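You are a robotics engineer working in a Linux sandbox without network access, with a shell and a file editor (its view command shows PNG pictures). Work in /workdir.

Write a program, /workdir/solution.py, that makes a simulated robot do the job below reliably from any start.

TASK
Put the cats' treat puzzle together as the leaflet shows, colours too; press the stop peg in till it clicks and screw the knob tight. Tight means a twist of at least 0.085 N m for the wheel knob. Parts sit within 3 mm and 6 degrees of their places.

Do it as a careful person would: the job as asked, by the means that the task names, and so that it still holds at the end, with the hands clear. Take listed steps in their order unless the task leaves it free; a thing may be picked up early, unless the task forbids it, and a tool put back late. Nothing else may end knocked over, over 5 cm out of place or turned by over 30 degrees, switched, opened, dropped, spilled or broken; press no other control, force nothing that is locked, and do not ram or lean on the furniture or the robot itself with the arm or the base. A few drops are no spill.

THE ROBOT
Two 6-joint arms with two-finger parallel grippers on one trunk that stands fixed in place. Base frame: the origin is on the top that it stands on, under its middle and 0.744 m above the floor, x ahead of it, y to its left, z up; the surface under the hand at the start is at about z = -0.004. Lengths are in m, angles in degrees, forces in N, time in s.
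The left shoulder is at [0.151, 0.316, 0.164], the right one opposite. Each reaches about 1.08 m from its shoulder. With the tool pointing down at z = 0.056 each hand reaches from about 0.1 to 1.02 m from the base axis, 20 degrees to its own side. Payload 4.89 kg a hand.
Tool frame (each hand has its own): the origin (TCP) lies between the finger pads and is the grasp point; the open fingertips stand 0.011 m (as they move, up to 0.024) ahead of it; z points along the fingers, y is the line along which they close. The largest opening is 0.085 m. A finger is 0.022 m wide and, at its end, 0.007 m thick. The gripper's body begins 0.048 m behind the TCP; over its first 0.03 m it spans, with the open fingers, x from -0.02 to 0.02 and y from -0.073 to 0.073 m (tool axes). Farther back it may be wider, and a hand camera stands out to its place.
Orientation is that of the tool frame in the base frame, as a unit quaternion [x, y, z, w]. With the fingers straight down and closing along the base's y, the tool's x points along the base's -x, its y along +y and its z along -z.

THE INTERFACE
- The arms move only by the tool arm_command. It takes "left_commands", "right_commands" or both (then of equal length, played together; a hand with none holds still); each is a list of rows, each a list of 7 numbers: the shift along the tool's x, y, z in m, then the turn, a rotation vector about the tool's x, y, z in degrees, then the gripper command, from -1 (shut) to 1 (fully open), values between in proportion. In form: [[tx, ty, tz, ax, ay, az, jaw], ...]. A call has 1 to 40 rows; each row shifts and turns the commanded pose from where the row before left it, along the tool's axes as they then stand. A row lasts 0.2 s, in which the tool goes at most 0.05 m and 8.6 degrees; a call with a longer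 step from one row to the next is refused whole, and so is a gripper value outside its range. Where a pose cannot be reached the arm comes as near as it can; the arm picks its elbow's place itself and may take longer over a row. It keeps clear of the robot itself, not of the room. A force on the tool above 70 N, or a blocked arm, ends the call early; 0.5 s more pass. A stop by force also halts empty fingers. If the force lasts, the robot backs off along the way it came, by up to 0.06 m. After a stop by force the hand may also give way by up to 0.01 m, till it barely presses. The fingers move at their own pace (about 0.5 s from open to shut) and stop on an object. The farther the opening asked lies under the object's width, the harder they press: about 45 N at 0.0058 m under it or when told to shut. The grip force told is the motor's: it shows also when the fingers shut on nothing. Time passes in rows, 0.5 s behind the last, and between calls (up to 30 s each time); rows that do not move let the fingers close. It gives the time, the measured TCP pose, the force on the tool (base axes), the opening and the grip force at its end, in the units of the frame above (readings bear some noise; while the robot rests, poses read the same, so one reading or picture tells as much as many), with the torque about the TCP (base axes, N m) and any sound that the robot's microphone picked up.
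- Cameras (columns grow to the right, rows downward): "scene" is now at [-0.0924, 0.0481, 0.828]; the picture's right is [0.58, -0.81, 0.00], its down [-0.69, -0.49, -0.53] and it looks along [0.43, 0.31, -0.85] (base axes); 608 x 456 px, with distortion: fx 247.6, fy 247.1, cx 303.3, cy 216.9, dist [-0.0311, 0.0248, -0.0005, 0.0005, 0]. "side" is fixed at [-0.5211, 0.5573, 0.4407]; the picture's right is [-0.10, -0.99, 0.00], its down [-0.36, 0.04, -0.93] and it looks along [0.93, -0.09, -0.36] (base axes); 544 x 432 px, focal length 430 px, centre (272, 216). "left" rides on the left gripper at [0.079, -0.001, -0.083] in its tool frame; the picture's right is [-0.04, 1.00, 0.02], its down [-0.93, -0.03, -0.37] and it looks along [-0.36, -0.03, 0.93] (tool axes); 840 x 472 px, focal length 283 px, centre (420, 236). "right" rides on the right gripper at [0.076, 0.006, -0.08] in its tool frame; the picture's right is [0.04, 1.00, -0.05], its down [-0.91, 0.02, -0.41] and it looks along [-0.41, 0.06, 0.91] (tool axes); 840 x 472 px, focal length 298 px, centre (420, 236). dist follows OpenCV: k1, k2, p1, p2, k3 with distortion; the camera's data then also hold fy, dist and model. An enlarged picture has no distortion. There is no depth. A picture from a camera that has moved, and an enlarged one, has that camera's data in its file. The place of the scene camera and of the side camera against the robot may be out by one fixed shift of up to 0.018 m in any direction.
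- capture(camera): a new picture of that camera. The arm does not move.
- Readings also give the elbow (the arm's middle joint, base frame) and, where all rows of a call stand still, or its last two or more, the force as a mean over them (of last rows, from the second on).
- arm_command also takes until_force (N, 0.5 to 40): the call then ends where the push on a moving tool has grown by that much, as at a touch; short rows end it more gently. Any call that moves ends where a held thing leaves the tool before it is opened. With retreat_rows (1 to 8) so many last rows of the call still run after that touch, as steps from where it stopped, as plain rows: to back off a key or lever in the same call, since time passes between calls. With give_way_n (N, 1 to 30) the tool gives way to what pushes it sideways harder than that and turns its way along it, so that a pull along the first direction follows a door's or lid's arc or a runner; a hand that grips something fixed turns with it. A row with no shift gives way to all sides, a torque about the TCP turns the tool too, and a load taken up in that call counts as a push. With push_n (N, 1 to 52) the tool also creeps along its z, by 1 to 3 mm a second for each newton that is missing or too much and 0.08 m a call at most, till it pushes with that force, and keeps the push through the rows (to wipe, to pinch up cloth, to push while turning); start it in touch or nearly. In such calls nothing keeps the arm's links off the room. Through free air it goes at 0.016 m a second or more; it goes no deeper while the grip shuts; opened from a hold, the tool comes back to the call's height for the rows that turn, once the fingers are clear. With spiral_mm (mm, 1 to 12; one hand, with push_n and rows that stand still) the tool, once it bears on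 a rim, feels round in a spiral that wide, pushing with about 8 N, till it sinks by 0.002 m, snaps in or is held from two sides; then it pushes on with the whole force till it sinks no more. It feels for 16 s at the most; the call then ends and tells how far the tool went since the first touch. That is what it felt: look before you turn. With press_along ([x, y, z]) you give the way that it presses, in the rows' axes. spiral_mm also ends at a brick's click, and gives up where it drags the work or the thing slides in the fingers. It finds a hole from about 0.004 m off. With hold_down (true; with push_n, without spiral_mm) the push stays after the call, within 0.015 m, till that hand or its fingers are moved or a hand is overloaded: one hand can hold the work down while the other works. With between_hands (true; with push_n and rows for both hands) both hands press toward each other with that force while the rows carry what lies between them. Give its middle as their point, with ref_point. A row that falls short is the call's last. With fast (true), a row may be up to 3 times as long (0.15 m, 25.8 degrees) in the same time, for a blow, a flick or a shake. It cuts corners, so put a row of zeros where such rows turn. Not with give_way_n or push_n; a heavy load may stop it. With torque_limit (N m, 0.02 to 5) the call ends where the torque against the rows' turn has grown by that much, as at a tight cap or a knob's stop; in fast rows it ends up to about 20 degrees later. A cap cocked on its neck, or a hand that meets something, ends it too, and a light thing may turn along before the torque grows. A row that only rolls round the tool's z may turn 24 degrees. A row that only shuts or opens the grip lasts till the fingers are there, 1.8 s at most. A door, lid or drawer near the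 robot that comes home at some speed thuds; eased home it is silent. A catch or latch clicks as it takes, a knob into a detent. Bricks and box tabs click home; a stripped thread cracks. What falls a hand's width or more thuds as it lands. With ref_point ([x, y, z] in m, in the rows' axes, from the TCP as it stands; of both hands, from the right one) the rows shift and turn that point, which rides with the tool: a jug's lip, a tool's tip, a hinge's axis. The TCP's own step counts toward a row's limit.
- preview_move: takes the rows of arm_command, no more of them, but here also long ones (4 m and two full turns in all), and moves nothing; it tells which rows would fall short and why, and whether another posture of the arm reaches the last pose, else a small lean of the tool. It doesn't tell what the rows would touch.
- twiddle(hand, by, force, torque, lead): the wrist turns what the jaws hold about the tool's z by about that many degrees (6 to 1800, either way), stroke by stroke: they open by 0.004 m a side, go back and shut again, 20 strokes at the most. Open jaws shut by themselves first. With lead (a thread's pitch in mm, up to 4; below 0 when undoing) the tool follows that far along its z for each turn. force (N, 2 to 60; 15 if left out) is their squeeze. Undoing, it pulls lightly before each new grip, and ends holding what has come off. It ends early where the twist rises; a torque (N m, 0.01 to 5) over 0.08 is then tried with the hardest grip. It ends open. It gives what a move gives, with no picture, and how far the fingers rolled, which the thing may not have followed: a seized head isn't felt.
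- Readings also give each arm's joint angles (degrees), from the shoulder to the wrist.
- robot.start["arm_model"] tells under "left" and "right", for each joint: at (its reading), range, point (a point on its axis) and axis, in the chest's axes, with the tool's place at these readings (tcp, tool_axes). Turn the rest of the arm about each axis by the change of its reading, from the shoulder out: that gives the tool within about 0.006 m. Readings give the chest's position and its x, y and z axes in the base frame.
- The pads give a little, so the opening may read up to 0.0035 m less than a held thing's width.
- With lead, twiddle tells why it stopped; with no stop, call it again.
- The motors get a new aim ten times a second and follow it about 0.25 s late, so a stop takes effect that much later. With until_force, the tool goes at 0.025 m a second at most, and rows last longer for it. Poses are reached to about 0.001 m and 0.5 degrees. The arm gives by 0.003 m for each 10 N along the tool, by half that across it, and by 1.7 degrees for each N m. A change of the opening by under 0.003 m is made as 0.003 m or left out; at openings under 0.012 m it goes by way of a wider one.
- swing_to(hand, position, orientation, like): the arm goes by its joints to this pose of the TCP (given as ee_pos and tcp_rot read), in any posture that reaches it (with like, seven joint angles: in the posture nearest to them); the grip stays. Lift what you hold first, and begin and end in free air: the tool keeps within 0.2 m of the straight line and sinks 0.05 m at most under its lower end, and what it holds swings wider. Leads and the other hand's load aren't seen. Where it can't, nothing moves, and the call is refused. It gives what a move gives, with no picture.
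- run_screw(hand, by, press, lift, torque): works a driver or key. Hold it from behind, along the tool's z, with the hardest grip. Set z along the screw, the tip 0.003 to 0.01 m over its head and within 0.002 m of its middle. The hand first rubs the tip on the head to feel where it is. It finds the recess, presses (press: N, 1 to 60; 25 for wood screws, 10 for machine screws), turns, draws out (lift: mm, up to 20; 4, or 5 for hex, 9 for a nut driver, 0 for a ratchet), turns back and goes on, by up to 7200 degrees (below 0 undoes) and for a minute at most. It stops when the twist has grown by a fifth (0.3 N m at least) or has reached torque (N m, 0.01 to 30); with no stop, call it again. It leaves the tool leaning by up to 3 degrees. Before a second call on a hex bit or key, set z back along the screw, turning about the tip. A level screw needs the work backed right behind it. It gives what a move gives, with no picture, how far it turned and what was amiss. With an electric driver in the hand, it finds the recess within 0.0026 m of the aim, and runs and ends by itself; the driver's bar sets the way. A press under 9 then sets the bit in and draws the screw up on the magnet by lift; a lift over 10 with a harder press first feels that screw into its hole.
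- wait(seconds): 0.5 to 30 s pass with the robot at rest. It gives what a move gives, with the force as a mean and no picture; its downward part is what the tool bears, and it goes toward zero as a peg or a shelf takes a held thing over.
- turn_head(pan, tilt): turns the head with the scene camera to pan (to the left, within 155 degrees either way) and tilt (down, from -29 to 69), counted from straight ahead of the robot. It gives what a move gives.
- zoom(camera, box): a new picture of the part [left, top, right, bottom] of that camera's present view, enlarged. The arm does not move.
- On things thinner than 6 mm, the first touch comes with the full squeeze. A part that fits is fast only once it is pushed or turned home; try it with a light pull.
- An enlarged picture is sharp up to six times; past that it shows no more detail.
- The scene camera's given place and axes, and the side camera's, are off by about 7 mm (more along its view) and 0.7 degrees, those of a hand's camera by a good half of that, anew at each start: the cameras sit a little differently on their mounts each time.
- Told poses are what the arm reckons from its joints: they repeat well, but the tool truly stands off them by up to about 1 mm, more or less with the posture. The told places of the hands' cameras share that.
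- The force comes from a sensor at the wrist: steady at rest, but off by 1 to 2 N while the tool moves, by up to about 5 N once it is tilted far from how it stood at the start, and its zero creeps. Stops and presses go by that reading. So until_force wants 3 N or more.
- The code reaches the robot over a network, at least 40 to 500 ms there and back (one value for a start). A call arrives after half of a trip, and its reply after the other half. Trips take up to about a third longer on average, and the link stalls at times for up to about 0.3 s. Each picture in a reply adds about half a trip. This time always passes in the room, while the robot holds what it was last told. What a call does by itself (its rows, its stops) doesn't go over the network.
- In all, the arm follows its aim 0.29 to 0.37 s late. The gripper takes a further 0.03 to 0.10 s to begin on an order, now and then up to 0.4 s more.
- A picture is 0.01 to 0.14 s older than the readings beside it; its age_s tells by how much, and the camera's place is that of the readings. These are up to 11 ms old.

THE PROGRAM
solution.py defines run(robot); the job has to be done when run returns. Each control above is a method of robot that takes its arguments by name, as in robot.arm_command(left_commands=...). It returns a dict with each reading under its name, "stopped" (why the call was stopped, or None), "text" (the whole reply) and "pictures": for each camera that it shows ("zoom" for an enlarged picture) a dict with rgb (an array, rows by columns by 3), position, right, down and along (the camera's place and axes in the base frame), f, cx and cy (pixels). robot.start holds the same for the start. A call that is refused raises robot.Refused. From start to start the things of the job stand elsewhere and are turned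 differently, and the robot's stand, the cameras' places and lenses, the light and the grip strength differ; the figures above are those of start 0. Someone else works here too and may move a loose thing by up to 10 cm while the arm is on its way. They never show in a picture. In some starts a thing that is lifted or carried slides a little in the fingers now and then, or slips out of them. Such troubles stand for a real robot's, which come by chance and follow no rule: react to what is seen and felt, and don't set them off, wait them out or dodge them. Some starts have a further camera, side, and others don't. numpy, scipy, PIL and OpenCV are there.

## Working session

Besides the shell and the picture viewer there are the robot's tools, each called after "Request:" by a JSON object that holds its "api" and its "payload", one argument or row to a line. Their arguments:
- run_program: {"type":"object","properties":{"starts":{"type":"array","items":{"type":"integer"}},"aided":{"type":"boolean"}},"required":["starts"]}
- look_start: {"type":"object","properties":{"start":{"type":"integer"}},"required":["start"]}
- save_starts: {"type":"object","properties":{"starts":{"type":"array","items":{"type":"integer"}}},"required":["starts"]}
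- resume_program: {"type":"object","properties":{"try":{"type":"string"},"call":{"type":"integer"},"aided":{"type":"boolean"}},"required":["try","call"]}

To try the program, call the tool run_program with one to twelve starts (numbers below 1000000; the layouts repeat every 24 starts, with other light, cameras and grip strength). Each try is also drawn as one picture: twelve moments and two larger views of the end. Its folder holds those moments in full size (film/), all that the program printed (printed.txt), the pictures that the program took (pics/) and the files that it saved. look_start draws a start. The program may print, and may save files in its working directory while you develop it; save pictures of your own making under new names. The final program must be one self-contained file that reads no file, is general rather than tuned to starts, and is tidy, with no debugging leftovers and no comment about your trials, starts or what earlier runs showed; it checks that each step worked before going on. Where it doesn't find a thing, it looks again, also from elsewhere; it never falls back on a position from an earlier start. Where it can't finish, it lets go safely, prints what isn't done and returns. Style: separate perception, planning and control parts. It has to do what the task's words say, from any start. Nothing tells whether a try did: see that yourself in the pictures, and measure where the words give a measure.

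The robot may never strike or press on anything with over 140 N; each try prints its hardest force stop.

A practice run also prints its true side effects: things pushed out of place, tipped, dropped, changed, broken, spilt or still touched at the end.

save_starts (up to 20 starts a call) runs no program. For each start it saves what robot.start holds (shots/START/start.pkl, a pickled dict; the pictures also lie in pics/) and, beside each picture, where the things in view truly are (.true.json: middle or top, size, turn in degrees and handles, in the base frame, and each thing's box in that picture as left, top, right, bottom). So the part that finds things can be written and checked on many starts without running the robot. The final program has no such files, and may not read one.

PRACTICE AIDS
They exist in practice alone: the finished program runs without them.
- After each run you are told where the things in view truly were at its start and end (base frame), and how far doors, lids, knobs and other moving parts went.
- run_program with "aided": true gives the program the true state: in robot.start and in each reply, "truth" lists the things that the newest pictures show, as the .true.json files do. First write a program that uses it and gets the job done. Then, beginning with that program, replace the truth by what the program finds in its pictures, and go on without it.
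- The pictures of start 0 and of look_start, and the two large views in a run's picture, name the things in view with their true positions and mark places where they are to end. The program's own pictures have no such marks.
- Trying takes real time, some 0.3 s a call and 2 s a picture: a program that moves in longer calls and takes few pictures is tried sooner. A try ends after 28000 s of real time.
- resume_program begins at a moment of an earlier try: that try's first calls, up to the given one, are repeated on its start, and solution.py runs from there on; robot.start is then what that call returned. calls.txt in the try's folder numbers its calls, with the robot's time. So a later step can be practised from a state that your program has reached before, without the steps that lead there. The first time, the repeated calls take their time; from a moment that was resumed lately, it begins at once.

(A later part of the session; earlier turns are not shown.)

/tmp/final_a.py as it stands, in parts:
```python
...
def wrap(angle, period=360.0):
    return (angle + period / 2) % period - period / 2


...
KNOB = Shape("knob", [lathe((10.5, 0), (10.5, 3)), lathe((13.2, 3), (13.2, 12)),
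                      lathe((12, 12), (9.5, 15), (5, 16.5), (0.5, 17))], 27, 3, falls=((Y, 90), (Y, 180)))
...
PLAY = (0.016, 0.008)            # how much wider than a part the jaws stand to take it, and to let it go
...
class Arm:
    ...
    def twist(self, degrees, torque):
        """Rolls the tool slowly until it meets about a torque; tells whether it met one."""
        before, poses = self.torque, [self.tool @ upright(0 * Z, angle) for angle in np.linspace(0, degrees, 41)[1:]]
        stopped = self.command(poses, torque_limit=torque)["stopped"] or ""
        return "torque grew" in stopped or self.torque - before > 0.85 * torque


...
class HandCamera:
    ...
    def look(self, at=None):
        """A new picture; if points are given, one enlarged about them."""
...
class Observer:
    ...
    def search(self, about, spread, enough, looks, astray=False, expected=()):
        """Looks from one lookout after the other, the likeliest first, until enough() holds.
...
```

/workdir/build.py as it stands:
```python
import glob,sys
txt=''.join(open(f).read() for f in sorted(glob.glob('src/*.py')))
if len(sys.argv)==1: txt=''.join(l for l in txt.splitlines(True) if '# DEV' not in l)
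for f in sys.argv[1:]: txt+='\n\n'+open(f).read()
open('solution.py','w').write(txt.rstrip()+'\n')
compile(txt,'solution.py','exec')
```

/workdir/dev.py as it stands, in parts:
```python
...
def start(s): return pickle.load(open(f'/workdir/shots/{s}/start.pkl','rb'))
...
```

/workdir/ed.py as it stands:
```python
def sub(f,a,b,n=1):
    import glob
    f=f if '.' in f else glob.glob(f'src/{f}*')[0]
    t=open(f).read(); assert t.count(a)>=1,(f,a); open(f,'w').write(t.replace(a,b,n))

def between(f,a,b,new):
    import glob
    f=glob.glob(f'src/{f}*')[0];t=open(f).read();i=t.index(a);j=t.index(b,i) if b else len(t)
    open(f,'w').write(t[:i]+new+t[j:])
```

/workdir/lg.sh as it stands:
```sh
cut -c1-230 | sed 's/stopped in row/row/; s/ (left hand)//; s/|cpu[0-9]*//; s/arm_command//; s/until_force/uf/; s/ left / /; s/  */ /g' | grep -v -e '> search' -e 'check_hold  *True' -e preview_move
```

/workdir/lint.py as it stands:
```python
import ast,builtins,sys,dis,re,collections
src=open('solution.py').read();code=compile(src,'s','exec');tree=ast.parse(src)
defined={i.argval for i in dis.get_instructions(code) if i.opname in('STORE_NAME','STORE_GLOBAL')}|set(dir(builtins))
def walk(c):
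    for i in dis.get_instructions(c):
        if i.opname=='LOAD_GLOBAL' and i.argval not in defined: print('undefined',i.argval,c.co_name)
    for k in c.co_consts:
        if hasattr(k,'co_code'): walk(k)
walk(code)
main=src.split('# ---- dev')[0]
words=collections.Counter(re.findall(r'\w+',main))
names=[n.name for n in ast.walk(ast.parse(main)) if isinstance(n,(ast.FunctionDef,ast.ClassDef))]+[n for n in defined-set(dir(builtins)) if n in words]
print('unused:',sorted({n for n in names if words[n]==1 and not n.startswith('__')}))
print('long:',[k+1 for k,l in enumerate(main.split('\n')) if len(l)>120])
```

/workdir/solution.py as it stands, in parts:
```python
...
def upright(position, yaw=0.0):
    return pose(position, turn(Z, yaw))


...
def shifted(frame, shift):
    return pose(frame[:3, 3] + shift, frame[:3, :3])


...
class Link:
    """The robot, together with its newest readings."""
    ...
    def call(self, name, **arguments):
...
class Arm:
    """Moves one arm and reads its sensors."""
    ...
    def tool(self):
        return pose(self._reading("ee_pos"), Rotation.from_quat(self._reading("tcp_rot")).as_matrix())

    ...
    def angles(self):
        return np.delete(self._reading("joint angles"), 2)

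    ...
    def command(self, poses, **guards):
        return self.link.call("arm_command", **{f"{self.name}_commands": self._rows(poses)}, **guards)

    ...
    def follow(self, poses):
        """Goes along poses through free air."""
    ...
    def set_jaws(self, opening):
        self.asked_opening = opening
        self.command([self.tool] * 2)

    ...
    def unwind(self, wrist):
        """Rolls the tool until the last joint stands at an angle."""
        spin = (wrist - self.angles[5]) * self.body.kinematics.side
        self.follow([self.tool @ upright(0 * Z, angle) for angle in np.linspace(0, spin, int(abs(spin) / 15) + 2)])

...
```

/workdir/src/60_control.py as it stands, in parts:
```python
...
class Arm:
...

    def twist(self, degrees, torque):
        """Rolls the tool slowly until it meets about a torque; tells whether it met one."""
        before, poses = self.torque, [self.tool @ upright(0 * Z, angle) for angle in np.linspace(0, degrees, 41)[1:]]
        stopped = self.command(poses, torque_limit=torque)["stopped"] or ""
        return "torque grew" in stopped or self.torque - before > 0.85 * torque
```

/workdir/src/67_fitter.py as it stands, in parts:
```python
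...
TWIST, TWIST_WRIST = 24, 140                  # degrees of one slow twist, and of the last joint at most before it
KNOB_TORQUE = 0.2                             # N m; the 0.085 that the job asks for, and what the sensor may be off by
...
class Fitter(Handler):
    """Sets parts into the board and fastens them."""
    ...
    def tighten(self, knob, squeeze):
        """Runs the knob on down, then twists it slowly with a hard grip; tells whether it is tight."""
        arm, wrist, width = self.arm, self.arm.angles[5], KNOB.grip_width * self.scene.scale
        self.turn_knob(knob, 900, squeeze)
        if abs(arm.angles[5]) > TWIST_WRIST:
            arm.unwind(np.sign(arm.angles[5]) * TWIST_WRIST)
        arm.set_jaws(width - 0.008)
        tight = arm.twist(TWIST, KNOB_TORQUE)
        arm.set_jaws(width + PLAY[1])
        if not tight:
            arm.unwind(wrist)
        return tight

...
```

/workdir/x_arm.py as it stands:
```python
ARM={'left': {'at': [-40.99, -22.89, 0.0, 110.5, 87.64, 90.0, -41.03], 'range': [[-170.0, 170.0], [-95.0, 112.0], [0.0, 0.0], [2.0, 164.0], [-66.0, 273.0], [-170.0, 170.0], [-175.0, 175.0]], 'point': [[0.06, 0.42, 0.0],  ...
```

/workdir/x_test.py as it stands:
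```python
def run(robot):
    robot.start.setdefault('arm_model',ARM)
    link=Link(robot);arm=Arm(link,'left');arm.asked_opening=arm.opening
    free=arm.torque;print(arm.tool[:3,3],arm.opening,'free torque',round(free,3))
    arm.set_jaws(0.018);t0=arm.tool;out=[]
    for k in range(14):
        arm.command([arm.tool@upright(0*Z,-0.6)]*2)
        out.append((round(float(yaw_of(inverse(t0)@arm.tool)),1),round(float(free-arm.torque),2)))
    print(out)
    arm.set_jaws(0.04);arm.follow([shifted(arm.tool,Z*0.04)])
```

Request:
{"api": "resume_program", "payload": {
  "try": "040_start105",
  "call": 450
}}

```text
start 105: the program ran to its end; ended at 792 s after 17 calls; force stops 0; side effects: none; picture: runs/043_start105/film.png
truly, at the start (base frame, m): puzzle board middle [0.466, 0.305, 0.023], turned -115.0 degrees; blue slider middle [0.554, 0.691, 0.014], turned 93.0 degrees; treat cup middle [0.609, 0.477, 0.012], turned -152.0 degrees; blue dome middle [0.101, 0.108, 0.014], turned -103.0 degrees; yellow slider middle [0.603, 0.636, 0.014], turned 41.0 degrees; treat cup middle [0.497, 0.608, 0.012], turned -179.0 degrees; yellow dome middle [0.427, 0.58, 0.014], turned -131.0 degrees; red slider middle [0.087, 0.26, 0.014], turned -146.0 degrees; treat cup middle [0.244, 0.174, 0.012], turned -161.0 degrees; red dome middle [0.645, 0.754, 0.014], turned -153.0 degrees; treat wheel middle [0.301, 0.123, 0.006], turned -171.0 degrees; stop peg middle [0.269, 0.036, 0.012], turned -155.0 degrees; wheel knob middle [0.171, 0.057, 0.005], turned -110.0 degrees; puzzle leaflet middle [0.658, 0.145, 0.135], turned -131.0 degrees
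truly, at the end (base frame, m): puzzle board middle [0.47, 0.305, 0.023], turned -119.0 degrees; blue slider middle [0.471, 0.408, 0.039], turned 61.0 degrees; treat cup middle [0.563, 0.38, 0.025], turned -166.0 degrees; blue dome middle [0.528, 0.321, 0.05], turned -28.0 degrees; yellow slider middle [0.448, 0.365, 0.039], turned 60.0 degrees; treat cup middle [0.496, 0.263, 0.025], turned 135.0 degrees; yellow dome middle [0.496, 0.262, 0.05], turned 170.0 degrees; red slider middle [0.425, 0.322, 0.039], turned -119.0 degrees; treat cup middle [0.529, 0.321, 0.025], turned -131.0 degrees; red dome middle [0.563, 0.38, 0.05], turned 160.0 degrees; treat wheel middle [0.46, 0.197, 0.031], turned -119.0 degrees; stop peg middle [0.399, 0.275, 0.026], turned -54.0 degrees; wheel knob middle [0.46, 0.197, 0.049], turned 107.0 degrees; puzzle leaflet middle [0.658, 0.145, 0.135], turned -131.0 degrees
[0.4602 0.1958 0.0668] 0.0348 free torque 0.019
[(-0.5, 0.1), (-1.0, 0.1), (-1.5, 0.1), (-2.2, 0.1), (-2.7, 0.11), (-3.6, 0.1), (-3.9, 0.1), (-4.8, 0.11), (-5.1, 0.11), (-6.0, 0.12), (-6.3, 0.11), (-7.2, 0.12), (-7.5, 0.12), (-8.3, 0.12)]
```

```bash
cd /workdir && python3 build.py && md5sum solution.py && cmp solution.py runs/040_start100/solution.py && echo "restored"
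```

```text
c31604cbd9da700a6d59f1113995aa98  solution.py
restored
```

```bash
cd /workdir && python3 - <<'E'
import glob,re,numpy as np
out=[]
for d in sorted(glob.glob('runs/03[12358]_*')):
    try: L=open(d+'/log.txt').read().split('\n')
    except: continue
    tw=[i for i,l in enumerate(L) if ' twiddle ' in l]
    if not tw: continue
    i=tw[-1];f=float(re.search(r'tq (\S+)',L[i]).group(1));ro=re.search(r'rolled: (\d+)',L[i]).group(1)
    m='torque_limit' in L[i+1] and re.search(r'tq (\S+).*?row (\d+)',L[i+1])
    out.append((round(float(m.group(1))-f,2) if m else 9,int(m.group(2)) if m else 40,d[6:].replace('_start','/')))
print(' '.join('%s:%.2f@%d'%(c,a,b) for a,b,c in sorted(out)))
E
```

```text
38/59:-0.04@34 32/59:0.01@10 35/79:0.04@34 38/32:0.04@36 35/77:0.05@34 31/38:0.06@30 33/61:0.07@37 33/66:0.08@29 32/50:0.08@38 31/39:0.09@15 31/41:0.09@27 33/65:0.09@27 38/30:0.09@40 32/51:0.10@34 31/40:0.11@8 35/82:0.11@10 35/71:0.11@24 35/72:0.11@24 38/77:0.11@32 38/81:0.11@33 35/73:0.11@35 35/74:0.11@38 38/79:0.11@40 32/57:0.12@4 31/37:0.12@5 32/48:0.12@21 38/55:0.12@23 33/60:0.12@31 33/67:0.12@32 33/69:0.12@37 35/80:0.12@37 32/49:0.12@39 32/55:0.12@40 35/78:0.12@40 31/36:0.13@12 31/43:0.13@34 33/64:0.13@40 35/81:0.14@4 33/62:0.14@10 38/69:0.14@33 31/44:0.14@36 32/54:0.14@36 33/68:0.14@37 31/46:0.14@40 35/75:0.14@40 38/53:0.15@26 31/47:0.15@40 33/56:0.16@15 35/76:0.16@33 31/45:0.16@34 38/49:0.16@34 32/53:0.17@30 33/70:0.17@31 32/52:0.17@36 33/63:0.18@17 32/58:0.18@37 38/52:0.20@38
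```

```bash
cd /workdir && for s in 038_start59 032_start59 035_start79 038_start32; do echo $s; grep -e twiddle -e torque_limit runs/$s/log.txt | tail -2 | sh lg.sh | cut -c1-190; done; python3 build.py x_arm.py x_test.py
```

```text
038_start59
[475|834s] twiddle {'hand': 'left', 'by': 900, 'force': 4, 'torque': 0.032, 'lead': 1.0} [0.3743, 0.3021, 0.068] F [0.4, -0.4, -0.1] tq 0.00 open 0.0425 ['fingers rolled: 516.0', 'stopped: t
[477|846s] {'torque_limit': 0.2} [0.3742, 0.3023, 0.068] F [0.2, -0.1, -0.5] tq -0.04 open 0.0275 ['row 34: the torque grew by the amount asked']
032_start59
[474|822s] twiddle {'hand': 'left', 'by': 900, 'force': 4, 'torque': 0.032, 'lead': 1.0} [0.3742, 0.3023, 0.0686] F [0.1, 0.2, -0.5] tq 0.01 open 0.0415 ['fingers rolled: 0.0', 'stopped: the
[476|827s] {'torque_limit': 0.2} [0.3739, 0.3024, 0.0687] F [0.4, -0.3, -0.8] tq 0.02 open 0.0275 ['row 10: the torque grew by the amount asked']
035_start79
[491|950s] twiddle {'hand': 'left', 'by': 900, 'force': 4, 'torque': 0.032, 'lead': 1.0} [0.2263, 0.153, 0.0666] F [0.1, 0.2, -0.1] tq 0.02 open 0.0385 ['fingers rolled: 196.0', 'stopped: th
[493|961s] {'torque_limit': 0.2} [0.2261, 0.153, 0.0666] F [-0.2, 0.1, -0.3] tq 0.06 open 0.0255 ['row 34: the torque grew by the amount asked']
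038_start32
[483|804s] twiddle {'hand': 'left', 'by': 900, 'force': 4, 'torque': 0.032, 'lead': 1.0} [0.3713, 0.2724, 0.0647] F [0.4, 0.1, 0.0] tq 0.02 open 0.0423 ['fingers rolled: 452.0', 'stopped: th
[485|815s] {'torque_limit': 0.2} [0.371, 0.2725, 0.0648] F [0.0, -0.5, -0.1] tq 0.06 open 0.0288 ['row 36: the torque grew by the amount asked']
```

Request:
{"api": "resume_program", "payload": {
  "try": "038_start59",
  "call": 478
}}

```text
start 59: the program ran to its end; ended at 868 s after 17 calls; force stops 0; side effects: none; picture: runs/044_start59/film.png
truly, at the start (base frame, m): puzzle board middle [0.413, 0.414, 0.023], turned -131.0 degrees; blue slider middle [0.2, 0.291, 0.013], turned -136.0 degrees; treat cup middle [0.334, 0.65, 0.011], turned -93.0 degrees; blue dome middle [0.655, 0.703, 0.013], turned -137.0 degrees; yellow slider middle [0.021, 0.224, 0.013], turned -150.0 degrees; treat cup middle [0.406, 0.763, 0.011], turned -125.0 degrees; yellow dome middle [0.486, 0.699, 0.013], turned -148.0 degrees; red slider middle [0.094, 0.303, 0.013], turned -124.0 degrees; treat cup middle [0.474, 0.798, 0.011], turned -141.0 degrees; red dome middle [0.612, 0.613, 0.013], turned -155.0 degrees; treat wheel middle [0.247, 0.159, 0.005], turned -152.0 degrees; stop peg middle [0.22, 0.237, 0.011], turned -108.0 degrees; wheel knob middle [0.058, 0.056, 0.004], turned -135.0 degrees; puzzle leaflet middle [0.652, 0.292, 0.134], turned -127.0 degrees
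truly, at the end (base frame, m): puzzle board middle [0.411, 0.414, 0.023], turned -132.0 degrees; blue slider middle [0.438, 0.524, 0.04], turned -133.0 degrees; treat cup middle [0.527, 0.473, 0.026], turned -135.0 degrees; blue dome middle [0.478, 0.418, 0.053], turned -154.0 degrees; yellow slider middle [0.403, 0.485, 0.04], turned -132.0 degrees; treat cup middle [0.478, 0.418, 0.026], turned -167.0 degrees; yellow dome middle [0.428, 0.364, 0.053], turned -174.0 degrees; red slider middle [0.367, 0.444, 0.04], turned -132.0 degrees; treat cup middle [0.428, 0.363, 0.026], turned 176.0 degrees; red dome middle [0.527, 0.473, 0.053], turned -166.0 degrees; treat wheel middle [0.375, 0.302, 0.032], turned -133.0 degrees; stop peg middle [0.328, 0.401, 0.026], turned -22.0 degrees; wheel knob middle [0.374, 0.303, 0.051], turned -6.0 degrees; puzzle leaflet middle [0.652, 0.292, 0.134], turned -127.0 degrees
[0.3742 0.3025 0.0679] 0.0365 free torque 0.02
[(-0.4, 0.09), (-0.8, 0.1), (-1.6, 0.09), (-2.1, 0.1), (-2.7, 0.09), (-3.3, 0.09), (-3.9, 0.08), (-4.5, 0.1), (-5.1, 0.09), (-5.6, 0.1), (-6.3, 0.11), (-6.9, 0.1), (-7.5, 0.1), (-8.1, 0.1)]
```

Request:
{"api": "resume_program", "payload": {
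  "try": "035_start79",
  "call": 494
}}

```text
start 79: the program ran to its end; ended at 987 s after 17 calls; force stops 1, the hardest at 70 N; side effects: none; picture: runs/045_start79/film.png
truly, at the start (base frame, m): puzzle board middle [0.252, 0.257, 0.024], turned -126.0 degrees; blue slider middle [0.519, 0.53, 0.015], turned 44.0 degrees; treat cup middle [-0.025, 0.108, 0.013], turned -100.0 degrees; blue dome middle [0.349, 0.423, 0.015], turned -126.0 degrees; yellow slider middle [0.297, 0.554, 0.015], turned 16.0 degrees; treat cup middle [0.031, -0.121, 0.013], turned -159.0 degrees; yellow dome middle [0.478, 0.391, 0.015], turned -140.0 degrees; red slider middle [0.404, 0.486, 0.015], turned 5.0 degrees; treat cup middle [0.095, 0.067, 0.013], turned -105.0 degrees; red dome middle [0.396, 0.58, 0.015], turned -150.0 degrees; treat wheel middle [0.156, -0.043, 0.007], turned -124.0 degrees; wheel knob middle [0.045, -0.21, 0.007], turned -106.0 degrees; puzzle leaflet middle [0.457, -0.026, 0.142], turned -141.0 degrees
truly, at the end (base frame, m): puzzle board middle [0.25, 0.258, 0.024], turned -127.0 degrees; blue slider middle [0.265, 0.36, 0.04], turned 54.0 degrees; treat cup middle [0.351, 0.32, 0.026], turned 27.0 degrees; blue dome middle [0.31, 0.267, 0.051], turned -162.0 degrees; yellow slider middle [0.236, 0.321, 0.04], turned -127.0 degrees; treat cup middle [0.27, 0.212, 0.026], turned -150.0 degrees; yellow dome middle [0.269, 0.212, 0.051], turned -177.0 degrees; red slider middle [0.207, 0.282, 0.04], turned -127.0 degrees; treat cup middle [0.311, 0.266, 0.026], turned -21.0 degrees; red dome middle [0.351, 0.32, 0.051], turned 174.0 degrees; treat wheel middle [0.226, 0.153, 0.032], turned -127.0 degrees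; stop peg middle [0.175, 0.238, 0.027], turned -83.0 degrees; wheel knob middle [0.226, 0.153, 0.05], turned -34.0 degrees; puzzle leaflet middle [0.457, -0.026, 0.142], turned -141.0 degrees
[0.2263 0.1528 0.0666] 0.0345 free torque 0.019
[(-0.4, 0.1), (-1.0, 0.1), (-1.8, 0.1), (-2.2, 0.1), (-3.0, 0.09), (-3.4, 0.09), (-4.2, 0.08), (-4.6, 0.09), (-5.2, 0.1), (-6.0, 0.09), (-6.4, 0.09), (-7.3, 0.09), (-7.6, 0.09), (-8.2, 0.08)]
```

Request:
{"api": "resume_program", "payload": {
  "try": "032_start59",
  "call": 477
}}

```text
start 59: the program ran to its end; ended at 850 s after 17 calls; force stops 0; side effects: none; picture: runs/046_start59/film.png
truly, at the start (base frame, m): puzzle board middle [0.413, 0.414, 0.023], turned -131.0 degrees; blue slider middle [0.2, 0.291, 0.013], turned -136.0 degrees; treat cup middle [0.334, 0.65, 0.011], turned -93.0 degrees; blue dome middle [0.655, 0.703, 0.013], turned -137.0 degrees; yellow slider middle [0.021, 0.224, 0.013], turned -150.0 degrees; treat cup middle [0.406, 0.763, 0.011], turned -125.0 degrees; yellow dome middle [0.486, 0.699, 0.013], turned -148.0 degrees; red slider middle [0.094, 0.303, 0.013], turned -124.0 degrees; treat cup middle [0.474, 0.798, 0.011], turned -141.0 degrees; red dome middle [0.612, 0.613, 0.013], turned -155.0 degrees; treat wheel middle [0.247, 0.159, 0.005], turned -152.0 degrees; stop peg middle [0.22, 0.237, 0.011], turned -108.0 degrees; wheel knob middle [0.058, 0.056, 0.004], turned -135.0 degrees; puzzle leaflet middle [0.652, 0.292, 0.134], turned -127.0 degrees
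truly, at the end (base frame, m): puzzle board middle [0.411, 0.414, 0.023], turned -132.0 degrees; blue slider middle [0.438, 0.523, 0.04], turned -130.0 degrees; treat cup middle [0.528, 0.473, 0.026], turned -135.0 degrees; blue dome middle [0.478, 0.418, 0.053], turned -154.0 degrees; yellow slider middle [0.402, 0.484, 0.04], turned -130.0 degrees; treat cup middle [0.478, 0.418, 0.026], turned -166.0 degrees; yellow dome middle [0.429, 0.363, 0.053], turned -174.0 degrees; red slider middle [0.367, 0.444, 0.04], turned -133.0 degrees; treat cup middle [0.429, 0.363, 0.026], turned 177.0 degrees; red dome middle [0.527, 0.473, 0.053], turned -165.0 degrees; treat wheel middle [0.374, 0.302, 0.032], turned -133.0 degrees; stop peg middle [0.328, 0.401, 0.026], turned -25.0 degrees; wheel knob middle [0.374, 0.303, 0.051], turned -22.0 degrees; puzzle leaflet middle [0.652, 0.292, 0.134], turned -127.0 degrees
[0.3739 0.3026 0.0686] 0.0367 free torque 0.02
[(-0.4, 0.06), (-1.4, 0.07), (-1.7, 0.1), (-2.3, 0.11), (-2.9, 0.12), (-3.5, 0.11), (-4.2, 0.11), (-4.7, 0.1), (-5.3, 0.11), (-6.0, 0.12), (-6.6, 0.11), (-7.1, 0.11), (-7.8, 0.09), (-8.4, 0.1)]
```

```bash
cd /workdir && python3 build.py && cmp solution.py runs/040_start100/solution.py && echo "restored"
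```

```text
restored
```

```bash
cd /workdir && cat > x_test.py <<'E'
def run(robot):
    robot.start.setdefault('arm_model',ARM)
    link=Link(robot);arm=Arm(link,'left');arm.asked_opening=arm.opening
    def yaws():
        T={x['name']:x for x in robot.capture(camera='left').get('truth') or []}
        return [T[k]['yaw'] for k in ('wheel knob','puzzle board') if k in T]
    print('wrist',arm.angles[5]);w=arm.angles[5]+20
    for rnd in range(5):
        arm.set_jaws(0.036);arm.unwind(w)
        fr=[]
        for k in range(5): link.call('wait',seconds=0.5);fr.append(arm.torque)
        free=np.mean(fr)
        arm.set_jaws(0.018);out=[];y0=yaws()
        for k in range(8):
            r=arm.command([arm.tool@upright(0*Z,a) for a in np.linspace(0.6,4.2,7)])
            out.append('%.2f'%(arm.torque-free));out+=re.findall('heard.*',r['text'])
        print('free %.3f sd %.3f'%(free,np.std(fr)),y0,' '.join(out),yaws())
    out=[]
    arm.set_jaws(0.036);free=arm.torque;arm.set_jaws(0.018)
    for k in range(8):
        arm.command([arm.tool@upright(0*Z,-0.6)]*2);out.append('%.2f'%(free-arm.torque))
    print('undo',' '.join(out),yaws())
    arm.set_jaws(0.04);arm.follow([shifted(arm.tool,Z*0.04)])
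E
python3 build.py x_arm.py x_test.py
```

```text
(no output)
```

Request:
{"api": "resume_program", "payload": {
  "try": "035_start79",
  "call": 494,
  "aided": true
}}

```text
start 79: the program ran to its end; ended at 1147 s after 103 calls; force stops 0; side effects: none; picture: runs/047_start79/film.png
truly, at the start (base frame, m): puzzle board middle [0.252, 0.257, 0.024], turned -126.0 degrees; blue slider middle [0.519, 0.53, 0.015], turned 44.0 degrees; treat cup middle [-0.025, 0.108, 0.013], turned -100.0 degrees; blue dome middle [0.349, 0.423, 0.015], turned -126.0 degrees; yellow slider middle [0.297, 0.554, 0.015], turned 16.0 degrees; treat cup middle [0.031, -0.121, 0.013], turned -159.0 degrees; yellow dome middle [0.478, 0.391, 0.015], turned -140.0 degrees; red slider middle [0.404, 0.486, 0.015], turned 5.0 degrees; treat cup middle [0.095, 0.067, 0.013], turned -105.0 degrees; red dome middle [0.396, 0.58, 0.015], turned -150.0 degrees; treat wheel middle [0.156, -0.043, 0.007], turned -124.0 degrees; wheel knob middle [0.045, -0.21, 0.007], turned -106.0 degrees; puzzle leaflet middle [0.457, -0.026, 0.142], turned -141.0 degrees
truly, at the end (base frame, m): puzzle board middle [0.253, 0.254, 0.024], turned -131.0 degrees; blue slider middle [0.275, 0.355, 0.04], turned 49.0 degrees; treat cup middle [0.357, 0.31, 0.026], turned 24.0 degrees; blue dome middle [0.314, 0.259, 0.051], turned -165.0 degrees; yellow slider middle [0.243, 0.318, 0.04], turned -131.0 degrees; yellow dome middle [0.269, 0.207, 0.051], turned 179.0 degrees; red slider middle [0.212, 0.281, 0.04], turned -130.0 degrees; treat cup middle [0.314, 0.259, 0.026], turned -25.0 degrees; red dome middle [0.357, 0.31, 0.051], turned 171.0 degrees; treat wheel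 middle [0.222, 0.151, 0.032], turned -131.0 degrees; stop peg middle [0.177, 0.24, 0.027], turned -87.0 degrees; wheel knob middle [0.222, 0.151, 0.049], turned -45.0 degrees; puzzle leaflet middle [0.457, -0.026, 0.142], turned -141.0 degrees
wrist -106.6
free 0.015 sd 0.005 [-42.0, -127.0] 0.47 0.45 0.40 0.34 0.29 0.27 0.38 0.48 [-43.0, -127.0]
free 0.006 sd 0.005 [-42.0, -127.0] 0.47 0.47 0.41 0.39 0.29 0.22 0.39 0.45 [-44.0, -128.0]
free 0.007 sd 0.004 [-44.0, -128.0] 0.55 0.47 0.41 0.39 0.32 0.20 0.35 0.48 [-45.0, -129.0]
free 0.009 sd 0.004 [-44.0, -128.0] 0.56 0.43 0.44 0.39 0.30 0.28 0.31 0.43 [-46.0, -130.0]
free 0.002 sd 0.007 [-46.0, -130.0] 0.47 0.53 0.44 0.43 0.37 0.30 0.34 0.43 [-47.0, -131.0]
undo 0.06 0.07 0.09 0.03 0.11 0.04 0.11 0.10 [-45.0, -131.0]
```

Request:
{"api": "resume_program", "payload": {
  "try": "038_start59",
  "call": 478,
  "aided": true
}}

```text
start 59: the program ran to its end; ended at 1003 s after 103 calls; force stops 0; side effects: none; picture: runs/048_start59/film.png
truly, at the start (base frame, m): puzzle board middle [0.413, 0.414, 0.023], turned -131.0 degrees; blue slider middle [0.2, 0.291, 0.013], turned -136.0 degrees; treat cup middle [0.334, 0.65, 0.011], turned -93.0 degrees; blue dome middle [0.655, 0.703, 0.013], turned -137.0 degrees; yellow slider middle [0.021, 0.224, 0.013], turned -150.0 degrees; treat cup middle [0.406, 0.763, 0.011], turned -125.0 degrees; yellow dome middle [0.486, 0.699, 0.013], turned -148.0 degrees; red slider middle [0.094, 0.303, 0.013], turned -124.0 degrees; treat cup middle [0.474, 0.798, 0.011], turned -141.0 degrees; red dome middle [0.612, 0.613, 0.013], turned -155.0 degrees; treat wheel middle [0.247, 0.159, 0.005], turned -152.0 degrees; stop peg middle [0.22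, 0.237, 0.011], turned -108.0 degrees; wheel knob middle [0.058, 0.056, 0.004], turned -135.0 degrees; puzzle leaflet middle [0.652, 0.292, 0.134], turned -127.0 degrees
truly, at the end (base frame, m): puzzle board middle [0.411, 0.414, 0.023], turned -132.0 degrees; blue slider middle [0.438, 0.524, 0.04], turned -133.0 degrees; treat cup middle [0.527, 0.472, 0.026], turned -135.0 degrees; blue dome middle [0.478, 0.418, 0.053], turned -154.0 degrees; yellow slider middle [0.403, 0.485, 0.04], turned -132.0 degrees; treat cup middle [0.478, 0.418, 0.026], turned -168.0 degrees; yellow dome middle [0.428, 0.364, 0.053], turned -174.0 degrees; red slider middle [0.367, 0.444, 0.04], turned -132.0 degrees; treat cup middle [0.428, 0.363, 0.026], turned 176.0 degrees; red dome middle [0.527, 0.473, 0.053], turned -166.0 degrees; treat wheel middle [0.375, 0.302, 0.032], turned -133.0 degrees; stop peg middle [0.328, 0.401, 0.026], turned -22.0 degrees; wheel knob middle [0.374, 0.303, 0.051], turned -9.0 degrees; puzzle leaflet middle [0.652, 0.292, 0.134], turned -127.0 degrees
wrist -30.3
free 0.004 sd 0.005 [-14.0, -132.0] 0.40 0.30 0.20 0.08 0.27 0.51 0.46 0.42 [-14.0, -132.0]
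free 0.002 sd 0.008 [-14.0, -132.0] 0.38 0.28 0.20 0.05 0.25 0.48 0.42 0.39 [-14.0, -132.0]
free 0.007 sd 0.005 [-14.0, -132.0] 0.36 0.28 0.19 0.04 0.24 0.47 0.46 0.37 [-14.0, -132.0]
free 0.015 sd 0.008 [-14.0, -132.0] 0.36 0.26 0.18 0.06 0.18 0.43 0.39 0.37 [-14.0, -132.0]
free 0.006 sd 0.008 [-14.0, -132.0] 0.35 0.28 0.20 0.06 0.25 0.48 0.44 0.37 [-14.0, -132.0]
undo 0.10 0.10 0.10 0.11 0.10 0.11 0.11 0.11 [-9.0, -132.0]
```

```bash
cd /workdir && python3 - <<'E'
from ed import *
between('60','''    def twist(self''',None,'''    def twist(self, opening, degrees, torque):
        """Shuts the jaws on a thing and rolls it slowly until it resists with about a torque; tells whether it did."""
        unloaded = self.torque
        self.set_jaws(opening)
        poses = [self.tool @ upright(0 * Z, angle) for angle in np.linspace(0, degrees, 41)[1:]]
        stopped = self.command(poses, torque_limit=max(0.05, float(torque + unloaded - self.torque)))["stopped"] or ""
        return "torque grew" in stopped or self.torque - unloaded > 0.75 * torque


''')
sub('67','''        arm.set_jaws(width - 0.008)
        tight = arm.twist(TWIST, KNOB_TORQUE)
''','''        tight = arm.twist(width - 0.008, TWIST, KNOB_TORQUE)
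''')
E
cat > x_probe2.py <<'E'
# dev: after the knob counts as tight, twist on and see from the truth whether it still turns on its thread
_tg = Fitter.tighten
def _t2(self, knob, squeeze):
    r = _tg(self, knob, squeeze)
    if r:
        arm, robot, w = self.arm, self.rig.link.robot, KNOB.grip_width * self.scene.scale
        def rel():
            self.rig.cameras[arm].look(); T = {x['name']: x['yaw'] for x in _S['truth']}
            return T.get('wheel knob', 0) - T.get('puzzle board', 0)
        a = rel(); arm.set_jaws(w - 0.008)
        arm.command([arm.tool @ upright(0 * Z, k) for k in np.linspace(0.6, 6, 10)]); q = arm.torque
        arm.set_jaws(w + PLAY[1]); print('PROBE knob went on by %.0f deg under %.2f N m' % (-wrap(rel() - a), q))
    return r
Fitter.tighten = _t2
E
python3 build.py && python3 lint.py; python3 build.py x_log.py x_probe2.py
```

```text
unused: ['run']
long: []
```

Request:
{"api": "run_program", "payload": {
  "starts": [105,59,79,96,106,107,108,109],
  "aided": true
}}

```text
start 105: the program ran to its end; ended at 877 s after 525 calls; force stops 0; side effects: none; picture: runs/049_start105/film.png
truly, at the start (base frame, m): puzzle board middle [0.466, 0.305, 0.023], turned -115.0 degrees; blue slider middle [0.554, 0.691, 0.014], turned 93.0 degrees; treat cup middle [0.609, 0.477, 0.012], turned -152.0 degrees; blue dome middle [0.101, 0.108, 0.014], turned -103.0 degrees; yellow slider middle [0.603, 0.636, 0.014], turned 41.0 degrees; treat cup middle [0.497, 0.608, 0.012], turned -179.0 degrees; yellow dome middle [0.427, 0.58, 0.014], turned -131.0 degrees; red slider middle [0.087, 0.26, 0.014], turned -146.0 degrees; treat cup middle [0.244, 0.174, 0.012], turned -161.0 degrees; red dome middle [0.645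, 0.754, 0.014], turned -153.0 degrees; treat wheel middle [0.301, 0.123, 0.006], turned -171.0 degrees; stop peg middle [0.269, 0.036, 0.012], turned -155.0 degrees; wheel knob middle [0.171, 0.057, 0.005], turned -110.0 degrees; puzzle leaflet middle [0.658, 0.145, 0.135], turned -131.0 degrees
truly, at the end (base frame, m): puzzle board middle [0.476, 0.305, 0.023], turned -123.0 degrees; blue slider middle [0.485, 0.409, 0.039], turned 56.0 degrees; treat cup middle [0.499, 0.261, 0.025], turned -124.0 degrees; blue dome middle [0.535, 0.319, 0.05], turned -31.0 degrees; yellow slider middle [0.458, 0.367, 0.039], turned 55.0 degrees; treat cup middle [0.573, 0.375, 0.025], turned 127.0 degrees; yellow dome middle [0.499, 0.261, 0.05], turned 166.0 degrees; red slider middle [0.432, 0.326, 0.039], turned -123.0 degrees; treat cup middle [0.536, 0.319, 0.025], turned -136.0 degrees; red dome middle [0.573, 0.374, 0.05], turned 159.0 degrees; treat wheel middle [0.459, 0.198, 0.031], turned -123.0 degrees; stop peg middle [0.402, 0.281, 0.026], turned -58.0 degrees; wheel knob middle [0.459, 0.198, 0.049], turned 97.0 degrees
steel cup: the steel cup is not where it was
green wheel: the green wheel slid in the fingers
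PROBE knob went on by -0 deg under 0.65 N m
The puzzle is together.

start 59: the program ran to its end; ended at 847 s after 506 calls; force stops 0; side effects: none; picture: runs/049_start59/film.png
truly, at the start (base frame, m): puzzle board middle [0.413, 0.414, 0.023], turned -131.0 degrees; blue slider middle [0.2, 0.291, 0.013], turned -136.0 degrees; treat cup middle [0.334, 0.65, 0.011], turned -93.0 degrees; blue dome middle [0.655, 0.703, 0.013], turned -137.0 degrees; yellow slider middle [0.021, 0.224, 0.013], turned -150.0 degrees; treat cup middle [0.406, 0.763, 0.011], turned -125.0 degrees; yellow dome middle [0.486, 0.699, 0.013], turned -148.0 degrees; red slider middle [0.094, 0.303, 0.013], turned -124.0 degrees; treat cup middle [0.474, 0.798, 0.011], turned -141.0 degrees; red dome middle [0.612, 0.613, 0.013], turned -155.0 degrees; treat wheel middle [0.247, 0.159, 0.005], turned -152.0 degrees; stop peg middle [0.22, 0.237, 0.011], turned -108.0 degrees; wheel knob middle [0.058, 0.056, 0.004], turned -135.0 degrees; puzzle leaflet middle [0.652, 0.292, 0.134], turned -127.0 degrees
truly, at the end (base frame, m): puzzle board middle [0.411, 0.414, 0.023], turned -132.0 degrees; blue slider middle [0.438, 0.524, 0.04], turned -133.0 degrees; treat cup middle [0.528, 0.473, 0.026], turned -135.0 degrees; blue dome middle [0.478, 0.418, 0.053], turned -152.0 degrees; yellow slider middle [0.403, 0.484, 0.04], turned -132.0 degrees; treat cup middle [0.478, 0.418, 0.026], turned -167.0 degrees; yellow dome middle [0.429, 0.363, 0.053], turned -174.0 degrees; red slider middle [0.368, 0.444, 0.04], turned -131.0 degrees; treat cup middle [0.429, 0.363, 0.026], turned 177.0 degrees; red dome middle [0.528, 0.473, 0.053], turned -167.0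 degrees; treat wheel middle [0.375, 0.303, 0.032], turned -132.0 degrees; stop peg middle [0.329, 0.401, 0.026], turned -29.0 degrees; wheel knob middle [0.375, 0.302, 0.051], turned -71.0 degrees; puzzle leaflet middle [0.652, 0.292, 0.134], turned -127.0 degrees
PROBE knob went on by -0 deg under 0.54 N m
The puzzle is together.

start 79: the program ran to its end; ended at 1000 s after 507 calls; force stops 0; side effects: none; picture: runs/049_start79/film.png
truly, at the start (base frame, m): puzzle board middle [0.252, 0.257, 0.024], turned -126.0 degrees; blue slider middle [0.519, 0.53, 0.015], turned 44.0 degrees; treat cup middle [-0.025, 0.108, 0.013], turned -100.0 degrees; blue dome middle [0.349, 0.423, 0.015], turned -126.0 degrees; yellow slider middle [0.297, 0.554, 0.015], turned 16.0 degrees; treat cup middle [0.031, -0.121, 0.013], turned -159.0 degrees; yellow dome middle [0.478, 0.391, 0.015], turned -140.0 degrees; red slider middle [0.404, 0.486, 0.015], turned 5.0 degrees; treat cup middle [0.095, 0.067, 0.013], turned -105.0 degrees; red dome middle [0.396, 0.58, 0.015], turned -150.0 degrees; treat wheel middle [0.156, -0.043, 0.007], turned -124.0 degrees; wheel knob middle [0.045, -0.21, 0.007], turned -106.0 degrees; puzzle leaflet middle [0.457, -0.026, 0.142], turned -141.0 degrees
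truly, at the end (base frame, m): puzzle board middle [0.249, 0.259, 0.024], turned -127.0 degrees; blue slider middle [0.266, 0.361, 0.04], turned 52.0 degrees; treat cup middle [0.35, 0.321, 0.026], turned 27.0 degrees; blue dome middle [0.31, 0.267, 0.051], turned -162.0 degrees; yellow slider middle [0.237, 0.322, 0.04], turned -129.0 degrees; treat cup middle [0.269, 0.214, 0.026], turned -155.0 degrees; yellow dome middle [0.269, 0.214, 0.051], turned -178.0 degrees; red slider middle [0.207, 0.282, 0.04], turned -128.0 degrees; treat cup middle [0.31, 0.267, 0.026], turned -24.0 degrees; red dome middle [0.35, 0.321, 0.051], turned 173.0 degrees; treat wheel middle [0.225, 0.154, 0.032], turned -127.0 degrees; stop peg middle [0.175, 0.24, 0.027], turned -84.0 degrees; wheel knob middle [0.225, 0.154, 0.049], turned -43.0 degrees
PROBE knob went on by -0 deg under 0.48 N m
The puzzle is together.

start 96: the program ran to its end; ended at 993 s after 589 calls; force stops 0; side effects: none; picture: runs/049_start96/film.png
truly, at the start (base frame, m): puzzle board middle [0.391, 0.407, 0.024], turned -124.0 degrees; blue slider middle [0.18, 0.08, 0.014], turned -177.0 degrees; treat cup middle [0.265, 0.048, 0.011], turned -135.0 degrees; blue dome middle [0.41, 0.684, 0.014], turned -142.0 degrees; yellow slider middle [0.087, 0.276, 0.014], turned -127.0 degrees; treat cup middle [0.668, 0.463, 0.011], turned -104.0 degrees; yellow dome middle [0.698, 0.601, 0.014], turned -134.0 degrees; red slider middle [0.209, 0.256, 0.014], turned -126.0 degrees; treat cup middle [0.453, 0.752, 0.011], turned -126.0 degrees; red dome middle [0.69, 0.765, 0.014], turned -118.0 degrees; treat wheel middle [0.306, 0.181, 0.005], turned -123.0 degrees; stop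 peg middle [0.516, 0.568, 0.011], turned -106.0 degrees; wheel knob middle [0.044, 0.181, 0.005], turned 173.0 degrees; puzzle leaflet middle [0.56, 0.138, 0.123], turned -141.0 degrees
truly, at the end (base frame, m): puzzle board middle [0.394, 0.406, 0.024], turned -129.0 degrees; blue slider middle [0.413, 0.516, 0.041], turned -129.0 degrees; treat cup middle [0.414, 0.356, 0.026], turned -97.0 degrees; blue dome middle [0.459, 0.414, 0.053], turned -152.0 degrees; yellow slider middle [0.38, 0.474, 0.041], turned -128.0 degrees; treat cup middle [0.459, 0.413, 0.026], turned -109.0 degrees; yellow dome middle [0.414, 0.356, 0.053], turned -163.0 degrees; red slider middle [0.347, 0.433, 0.041], turned -128.0 degrees; treat cup middle [0.505, 0.471, 0.026], turned -164.0 degrees; red dome middle [0.504, 0.471, 0.053], turned -141.0 degrees; treat wheel middle [0.363, 0.293, 0.032], turned -129.0 degrees; stop peg middle [0.312, 0.388, 0.027], turned -88.0 degrees; wheel knob middle [0.364, 0.293, 0.051], turned 124.0 degrees; puzzle leaflet middle [0.56, 0.138, 0.123], turned -141.0 degrees
blue dome: the blue dome does not go in
black knob: the black knob has moved
PROBE knob went on by -1 deg under 1.00 N m
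The puzzle is together.

start 106: the program ran to its end; ended at 946 s after 582 calls; force stops 0; side effects: none; picture: runs/049_start106/film.png
truly, at the start (base frame, m): puzzle board middle [0.245, 0.055, 0.019], turned -90.0 degrees; red slider middle [0.048, -0.106, 0.01], turned -82.0 degrees; treat cup middle [0.268, 0.502, 0.008], turned -124.0 degrees; red dome middle [0.337, 0.256, 0.011], turned -136.0 degrees; blue slider middle [0.182, -0.189, 0.01], turned -79.0 degrees; treat cup middle [0.208, 0.307, 0.008], turned -101.0 degrees; blue dome middle [0.264, -0.183, 0.011], turned -72.0 degrees; yellow slider middle [0.105, 0.178, 0.01], turned -101.0 degrees; treat cup middle [0.211, 0.402, 0.008], turned -68.0 degrees; yellow dome middle [0.239, -0.252, 0.011], turned -132.0 degrees; treat wheel middle [0.35, -0.218, 0.003], turned -104.0 degrees; stop peg middle [0.364, 0.4, 0.008], turned -119.0 degrees; wheel knob middle [0.08, -0.292, 0.002], turned -92.0 degrees; puzzle leaflet middle [0.606, 0.056, 0.128], turned -90.0 degrees
truly, at the end (base frame, m): puzzle board middle [0.245, 0.055, 0.019], turned -90.0 degrees; red slider middle [0.198, 0.145, 0.035], turned -93.0 degrees; treat cup middle [0.288, 0.163, 0.022], turned 179.0 degrees; red dome middle [0.287, 0.097, 0.046], turned -167.0 degrees; blue slider middle [0.199, 0.096, 0.035], turned -89.0 degrees; treat cup middle [0.288, 0.097, 0.022], turned -88.0 degrees; blue dome middle [0.289, 0.03, 0.046], turned -54.0 degrees; yellow slider middle [0.198, 0.048, 0.035], turned -88.0 degrees; treat cup middle [0.288, 0.03, 0.022], turned -114.0 degrees; yellow dome middle [0.288, 0.163, 0.046], turned -103.0 degrees; treat wheel middle [0.288, -0.042, 0.027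], turned -90.0 degrees; stop peg middle [0.198, -0.004, 0.022], turned 134.0 degrees; wheel knob middle [0.288, -0.042, 0.044], turned -53.0 degrees
red slider: the red slider slid in the fingers
black stop peg: the left arm stopped short: stopped in row 3 (left hand): the held thing left the tool; the commanded pose is now the measured one
black stop peg: the black stop peg slipped out of the fingers
PROBE knob went on by -0 deg under 0.48 N m
The puzzle is together.

start 107: the program ran to its end; ended at 1023 s after 556 calls; force stops 0; side effects: none; picture: runs/049_start107/film.png
truly, at the start (base frame, m): puzzle board middle [0.413, 0.414, 0.023], turned -131.0 degrees; blue slider middle [0.2, 0.291, 0.013], turned -136.0 degrees; treat cup middle [0.334, 0.65, 0.011], turned -93.0 degrees; blue dome middle [0.655, 0.703, 0.013], turned -137.0 degrees; yellow slider middle [0.021, 0.224, 0.013], turned -150.0 degrees; treat cup middle [0.406, 0.763, 0.011], turned -125.0 degrees; yellow dome middle [0.486, 0.699, 0.013], turned -148.0 degrees; red slider middle [0.094, 0.303, 0.013], turned -124.0 degrees; treat cup middle [0.474, 0.798, 0.011], turned -141.0 degrees; red dome middle [0.612, 0.613, 0.013], turned -155.0 degrees; treat wheel middle [0.247, 0.159, 0.005], turned -152.0 degrees; stop peg middle [0.22, 0.237, 0.011], turned -108.0 degrees; wheel knob middle [0.058, 0.056, 0.004], turned -135.0 degrees; puzzle leaflet middle [0.652, 0.292, 0.134], turned -127.0 degrees
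truly, at the end (base frame, m): puzzle board middle [0.411, 0.414, 0.023], turned -132.0 degrees; blue slider middle [0.438, 0.523, 0.04], turned -135.0 degrees; treat cup middle [0.477, 0.418, 0.026], turned -135.0 degrees; blue dome middle [0.477, 0.419, 0.053], turned -151.0 degrees; yellow slider middle [0.402, 0.484, 0.04], turned -133.0 degrees; treat cup middle [0.528, 0.473, 0.026], turned -168.0 degrees; yellow dome middle [0.429, 0.363, 0.053], turned -175.0 degrees; red slider middle [0.367, 0.444, 0.04], turned -133.0 degrees; treat cup middle [0.428, 0.363, 0.026], turned 176.0 degrees; red dome middle [0.528, 0.472, 0.053], turned -168.0 degrees; treat wheel middle [0.374, 0.302, 0.032], turned -132.0 degrees; stop peg middle [0.328, 0.401, 0.026], turned -25.0 degrees; wheel knob middle [0.374, 0.303, 0.051], turned 5.0 degrees; puzzle leaflet middle [0.652, 0.292, 0.134], turned -127.0 degrees
black knob: the black knob has moved
PROBE knob went on by -0 deg under 1.60 N m
The puzzle is together.

start 108: the program ran to its end; ended at 840 s after 486 calls; force stops 0; side effects: none; picture: runs/049_start108/film.png
truly, at the start (base frame, m): puzzle board middle [0.26, 0.346, 0.025], turned -116.0 degrees; blue slider middle [0.08, 0.04, 0.016], turned 147.0 degrees; treat cup middle [0.309, 0.528, 0.014], turned -121.0 degrees; blue dome middle [0.595, 0.671, 0.016], turned -129.0 degrees; yellow slider middle [0.382, 0.643, 0.016], turned -16.0 degrees; treat cup middle [0.193, 0.517, 0.014], turned -124.0 degrees; yellow dome middle [0.466, 0.626, 0.016], turned -90.0 degrees; red slider middle [0.114, -0.055, 0.016], turned 115.0 degrees; treat cup middle [0.213, 0.125, 0.014], turned -80.0 degrees; red dome middle [0.509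, 0.458, 0.016], turned -171.0 degrees; treat wheel middle [0.261, 0.017, 0.008], turned -110.0 degrees; stop peg middle [0.109, 0.117, 0.014], turned -150.0 degrees; wheel knob middle [0.126, -0.109, 0.008], turned -106.0 degrees; puzzle leaflet middle [0.544, 0.11, 0.124], turned -118.0 degrees
truly, at the end (base frame, m): puzzle board middle [0.258, 0.346, 0.025], turned -118.0 degrees; blue slider middle [0.258, 0.448, 0.04], turned 62.0 degrees; treat cup middle [0.284, 0.305, 0.027], turned -179.0 degrees; blue dome middle [0.315, 0.364, 0.051], turned -157.0 degrees; yellow slider middle [0.235, 0.406, 0.04], turned -118.0 degrees; treat cup middle [0.315, 0.364, 0.027], turned 178.0 degrees; yellow dome middle [0.283, 0.305, 0.051], turned -135.0 degrees; red slider middle [0.213, 0.364, 0.04], turned 62.0 degrees; treat cup middle [0.346, 0.422, 0.027], turned -3.0 degrees; red dome middle [0.345, 0.422, 0.051], turned -154.0 degrees; treat wheel middle [0.25, 0.241, 0.033], turned -118.0 degrees; stop peg middle [0.188, 0.316, 0.027], turned -145.0 degrees; wheel knob middle [0.25, 0.24, 0.05], turned -6.0 degrees; puzzle leaflet middle [0.544, 0.11, 0.124], turned -118.0 degrees
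PROBE knob went on by -0 deg under 0.49 N m
The puzzle is together.

start 109: the program ran to its end; ended at 915 s after 516 calls; force stops 0; side effects: none; picture: runs/049_start109/film.png
truly, at the start (base frame, m): puzzle board middle [0.398, 0.302, 0.015], turned -129.0 degrees; red slider middle [0.67, 0.494, 0.006], turned -64.0 degrees; treat cup middle [0.28, 0.527, 0.004], turned -132.0 degrees; red dome middle [0.152, 0.284, 0.007], turned -94.0 degrees; blue slider middle [0.209, 0.172, 0.006], turned -148.0 degrees; treat cup middle [0.477, 0.616, 0.004], turned -164.0 degrees; blue dome middle [0.605, 0.422, 0.007], turned -102.0 degrees; yellow slider middle [0.013, 0.203, 0.006], turned -172.0 degrees; treat cup middle [0.663, 0.588, 0.004], turned -118.0 degrees; yellow dome middle [0.601, 0.696, 0.007], turned -154.0 degrees; treat wheel middle [0.25, 0.098, -0.001], turned -135.0 degrees; stop peg middle [0.053, 0.122, 0.004], turned -151.0 degrees; wheel knob middle [0.125, -0.022, -0.002], turned -108.0 degrees; puzzle leaflet middle [0.631, 0.164, 0.124], turned -144.0 degrees
truly, at the end (base frame, m): puzzle board middle [0.404, 0.302, 0.015], turned -134.0 degrees; red slider middle [0.43, 0.397, 0.03], turned -134.0 degrees; treat cup middle [0.507, 0.35, 0.017], turned -176.0 degrees; red dome middle [0.463, 0.304, 0.041], turned -47.0 degrees; blue slider middle [0.398, 0.363, 0.03], turned -133.0 degrees; treat cup middle [0.463, 0.304, 0.017], turned 152.0 degrees; blue dome middle [0.418, 0.256, 0.041], turned -132.0 degrees; yellow slider middle [0.366, 0.33, 0.03], turned -133.0 degrees; treat cup middle [0.418, 0.257, 0.017], turned -162.0 degrees; yellow dome middle [0.506, 0.351, 0.041], turned 162.0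 degrees; treat wheel middle [0.369, 0.205, 0.023], turned -134.0 degrees; stop peg middle [0.331, 0.293, 0.017], turned -33.0 degrees; wheel knob middle [0.368, 0.206, 0.04], turned -126.0 degrees
PROBE knob went on by -0 deg under 0.66 N m
The puzzle is together.
```

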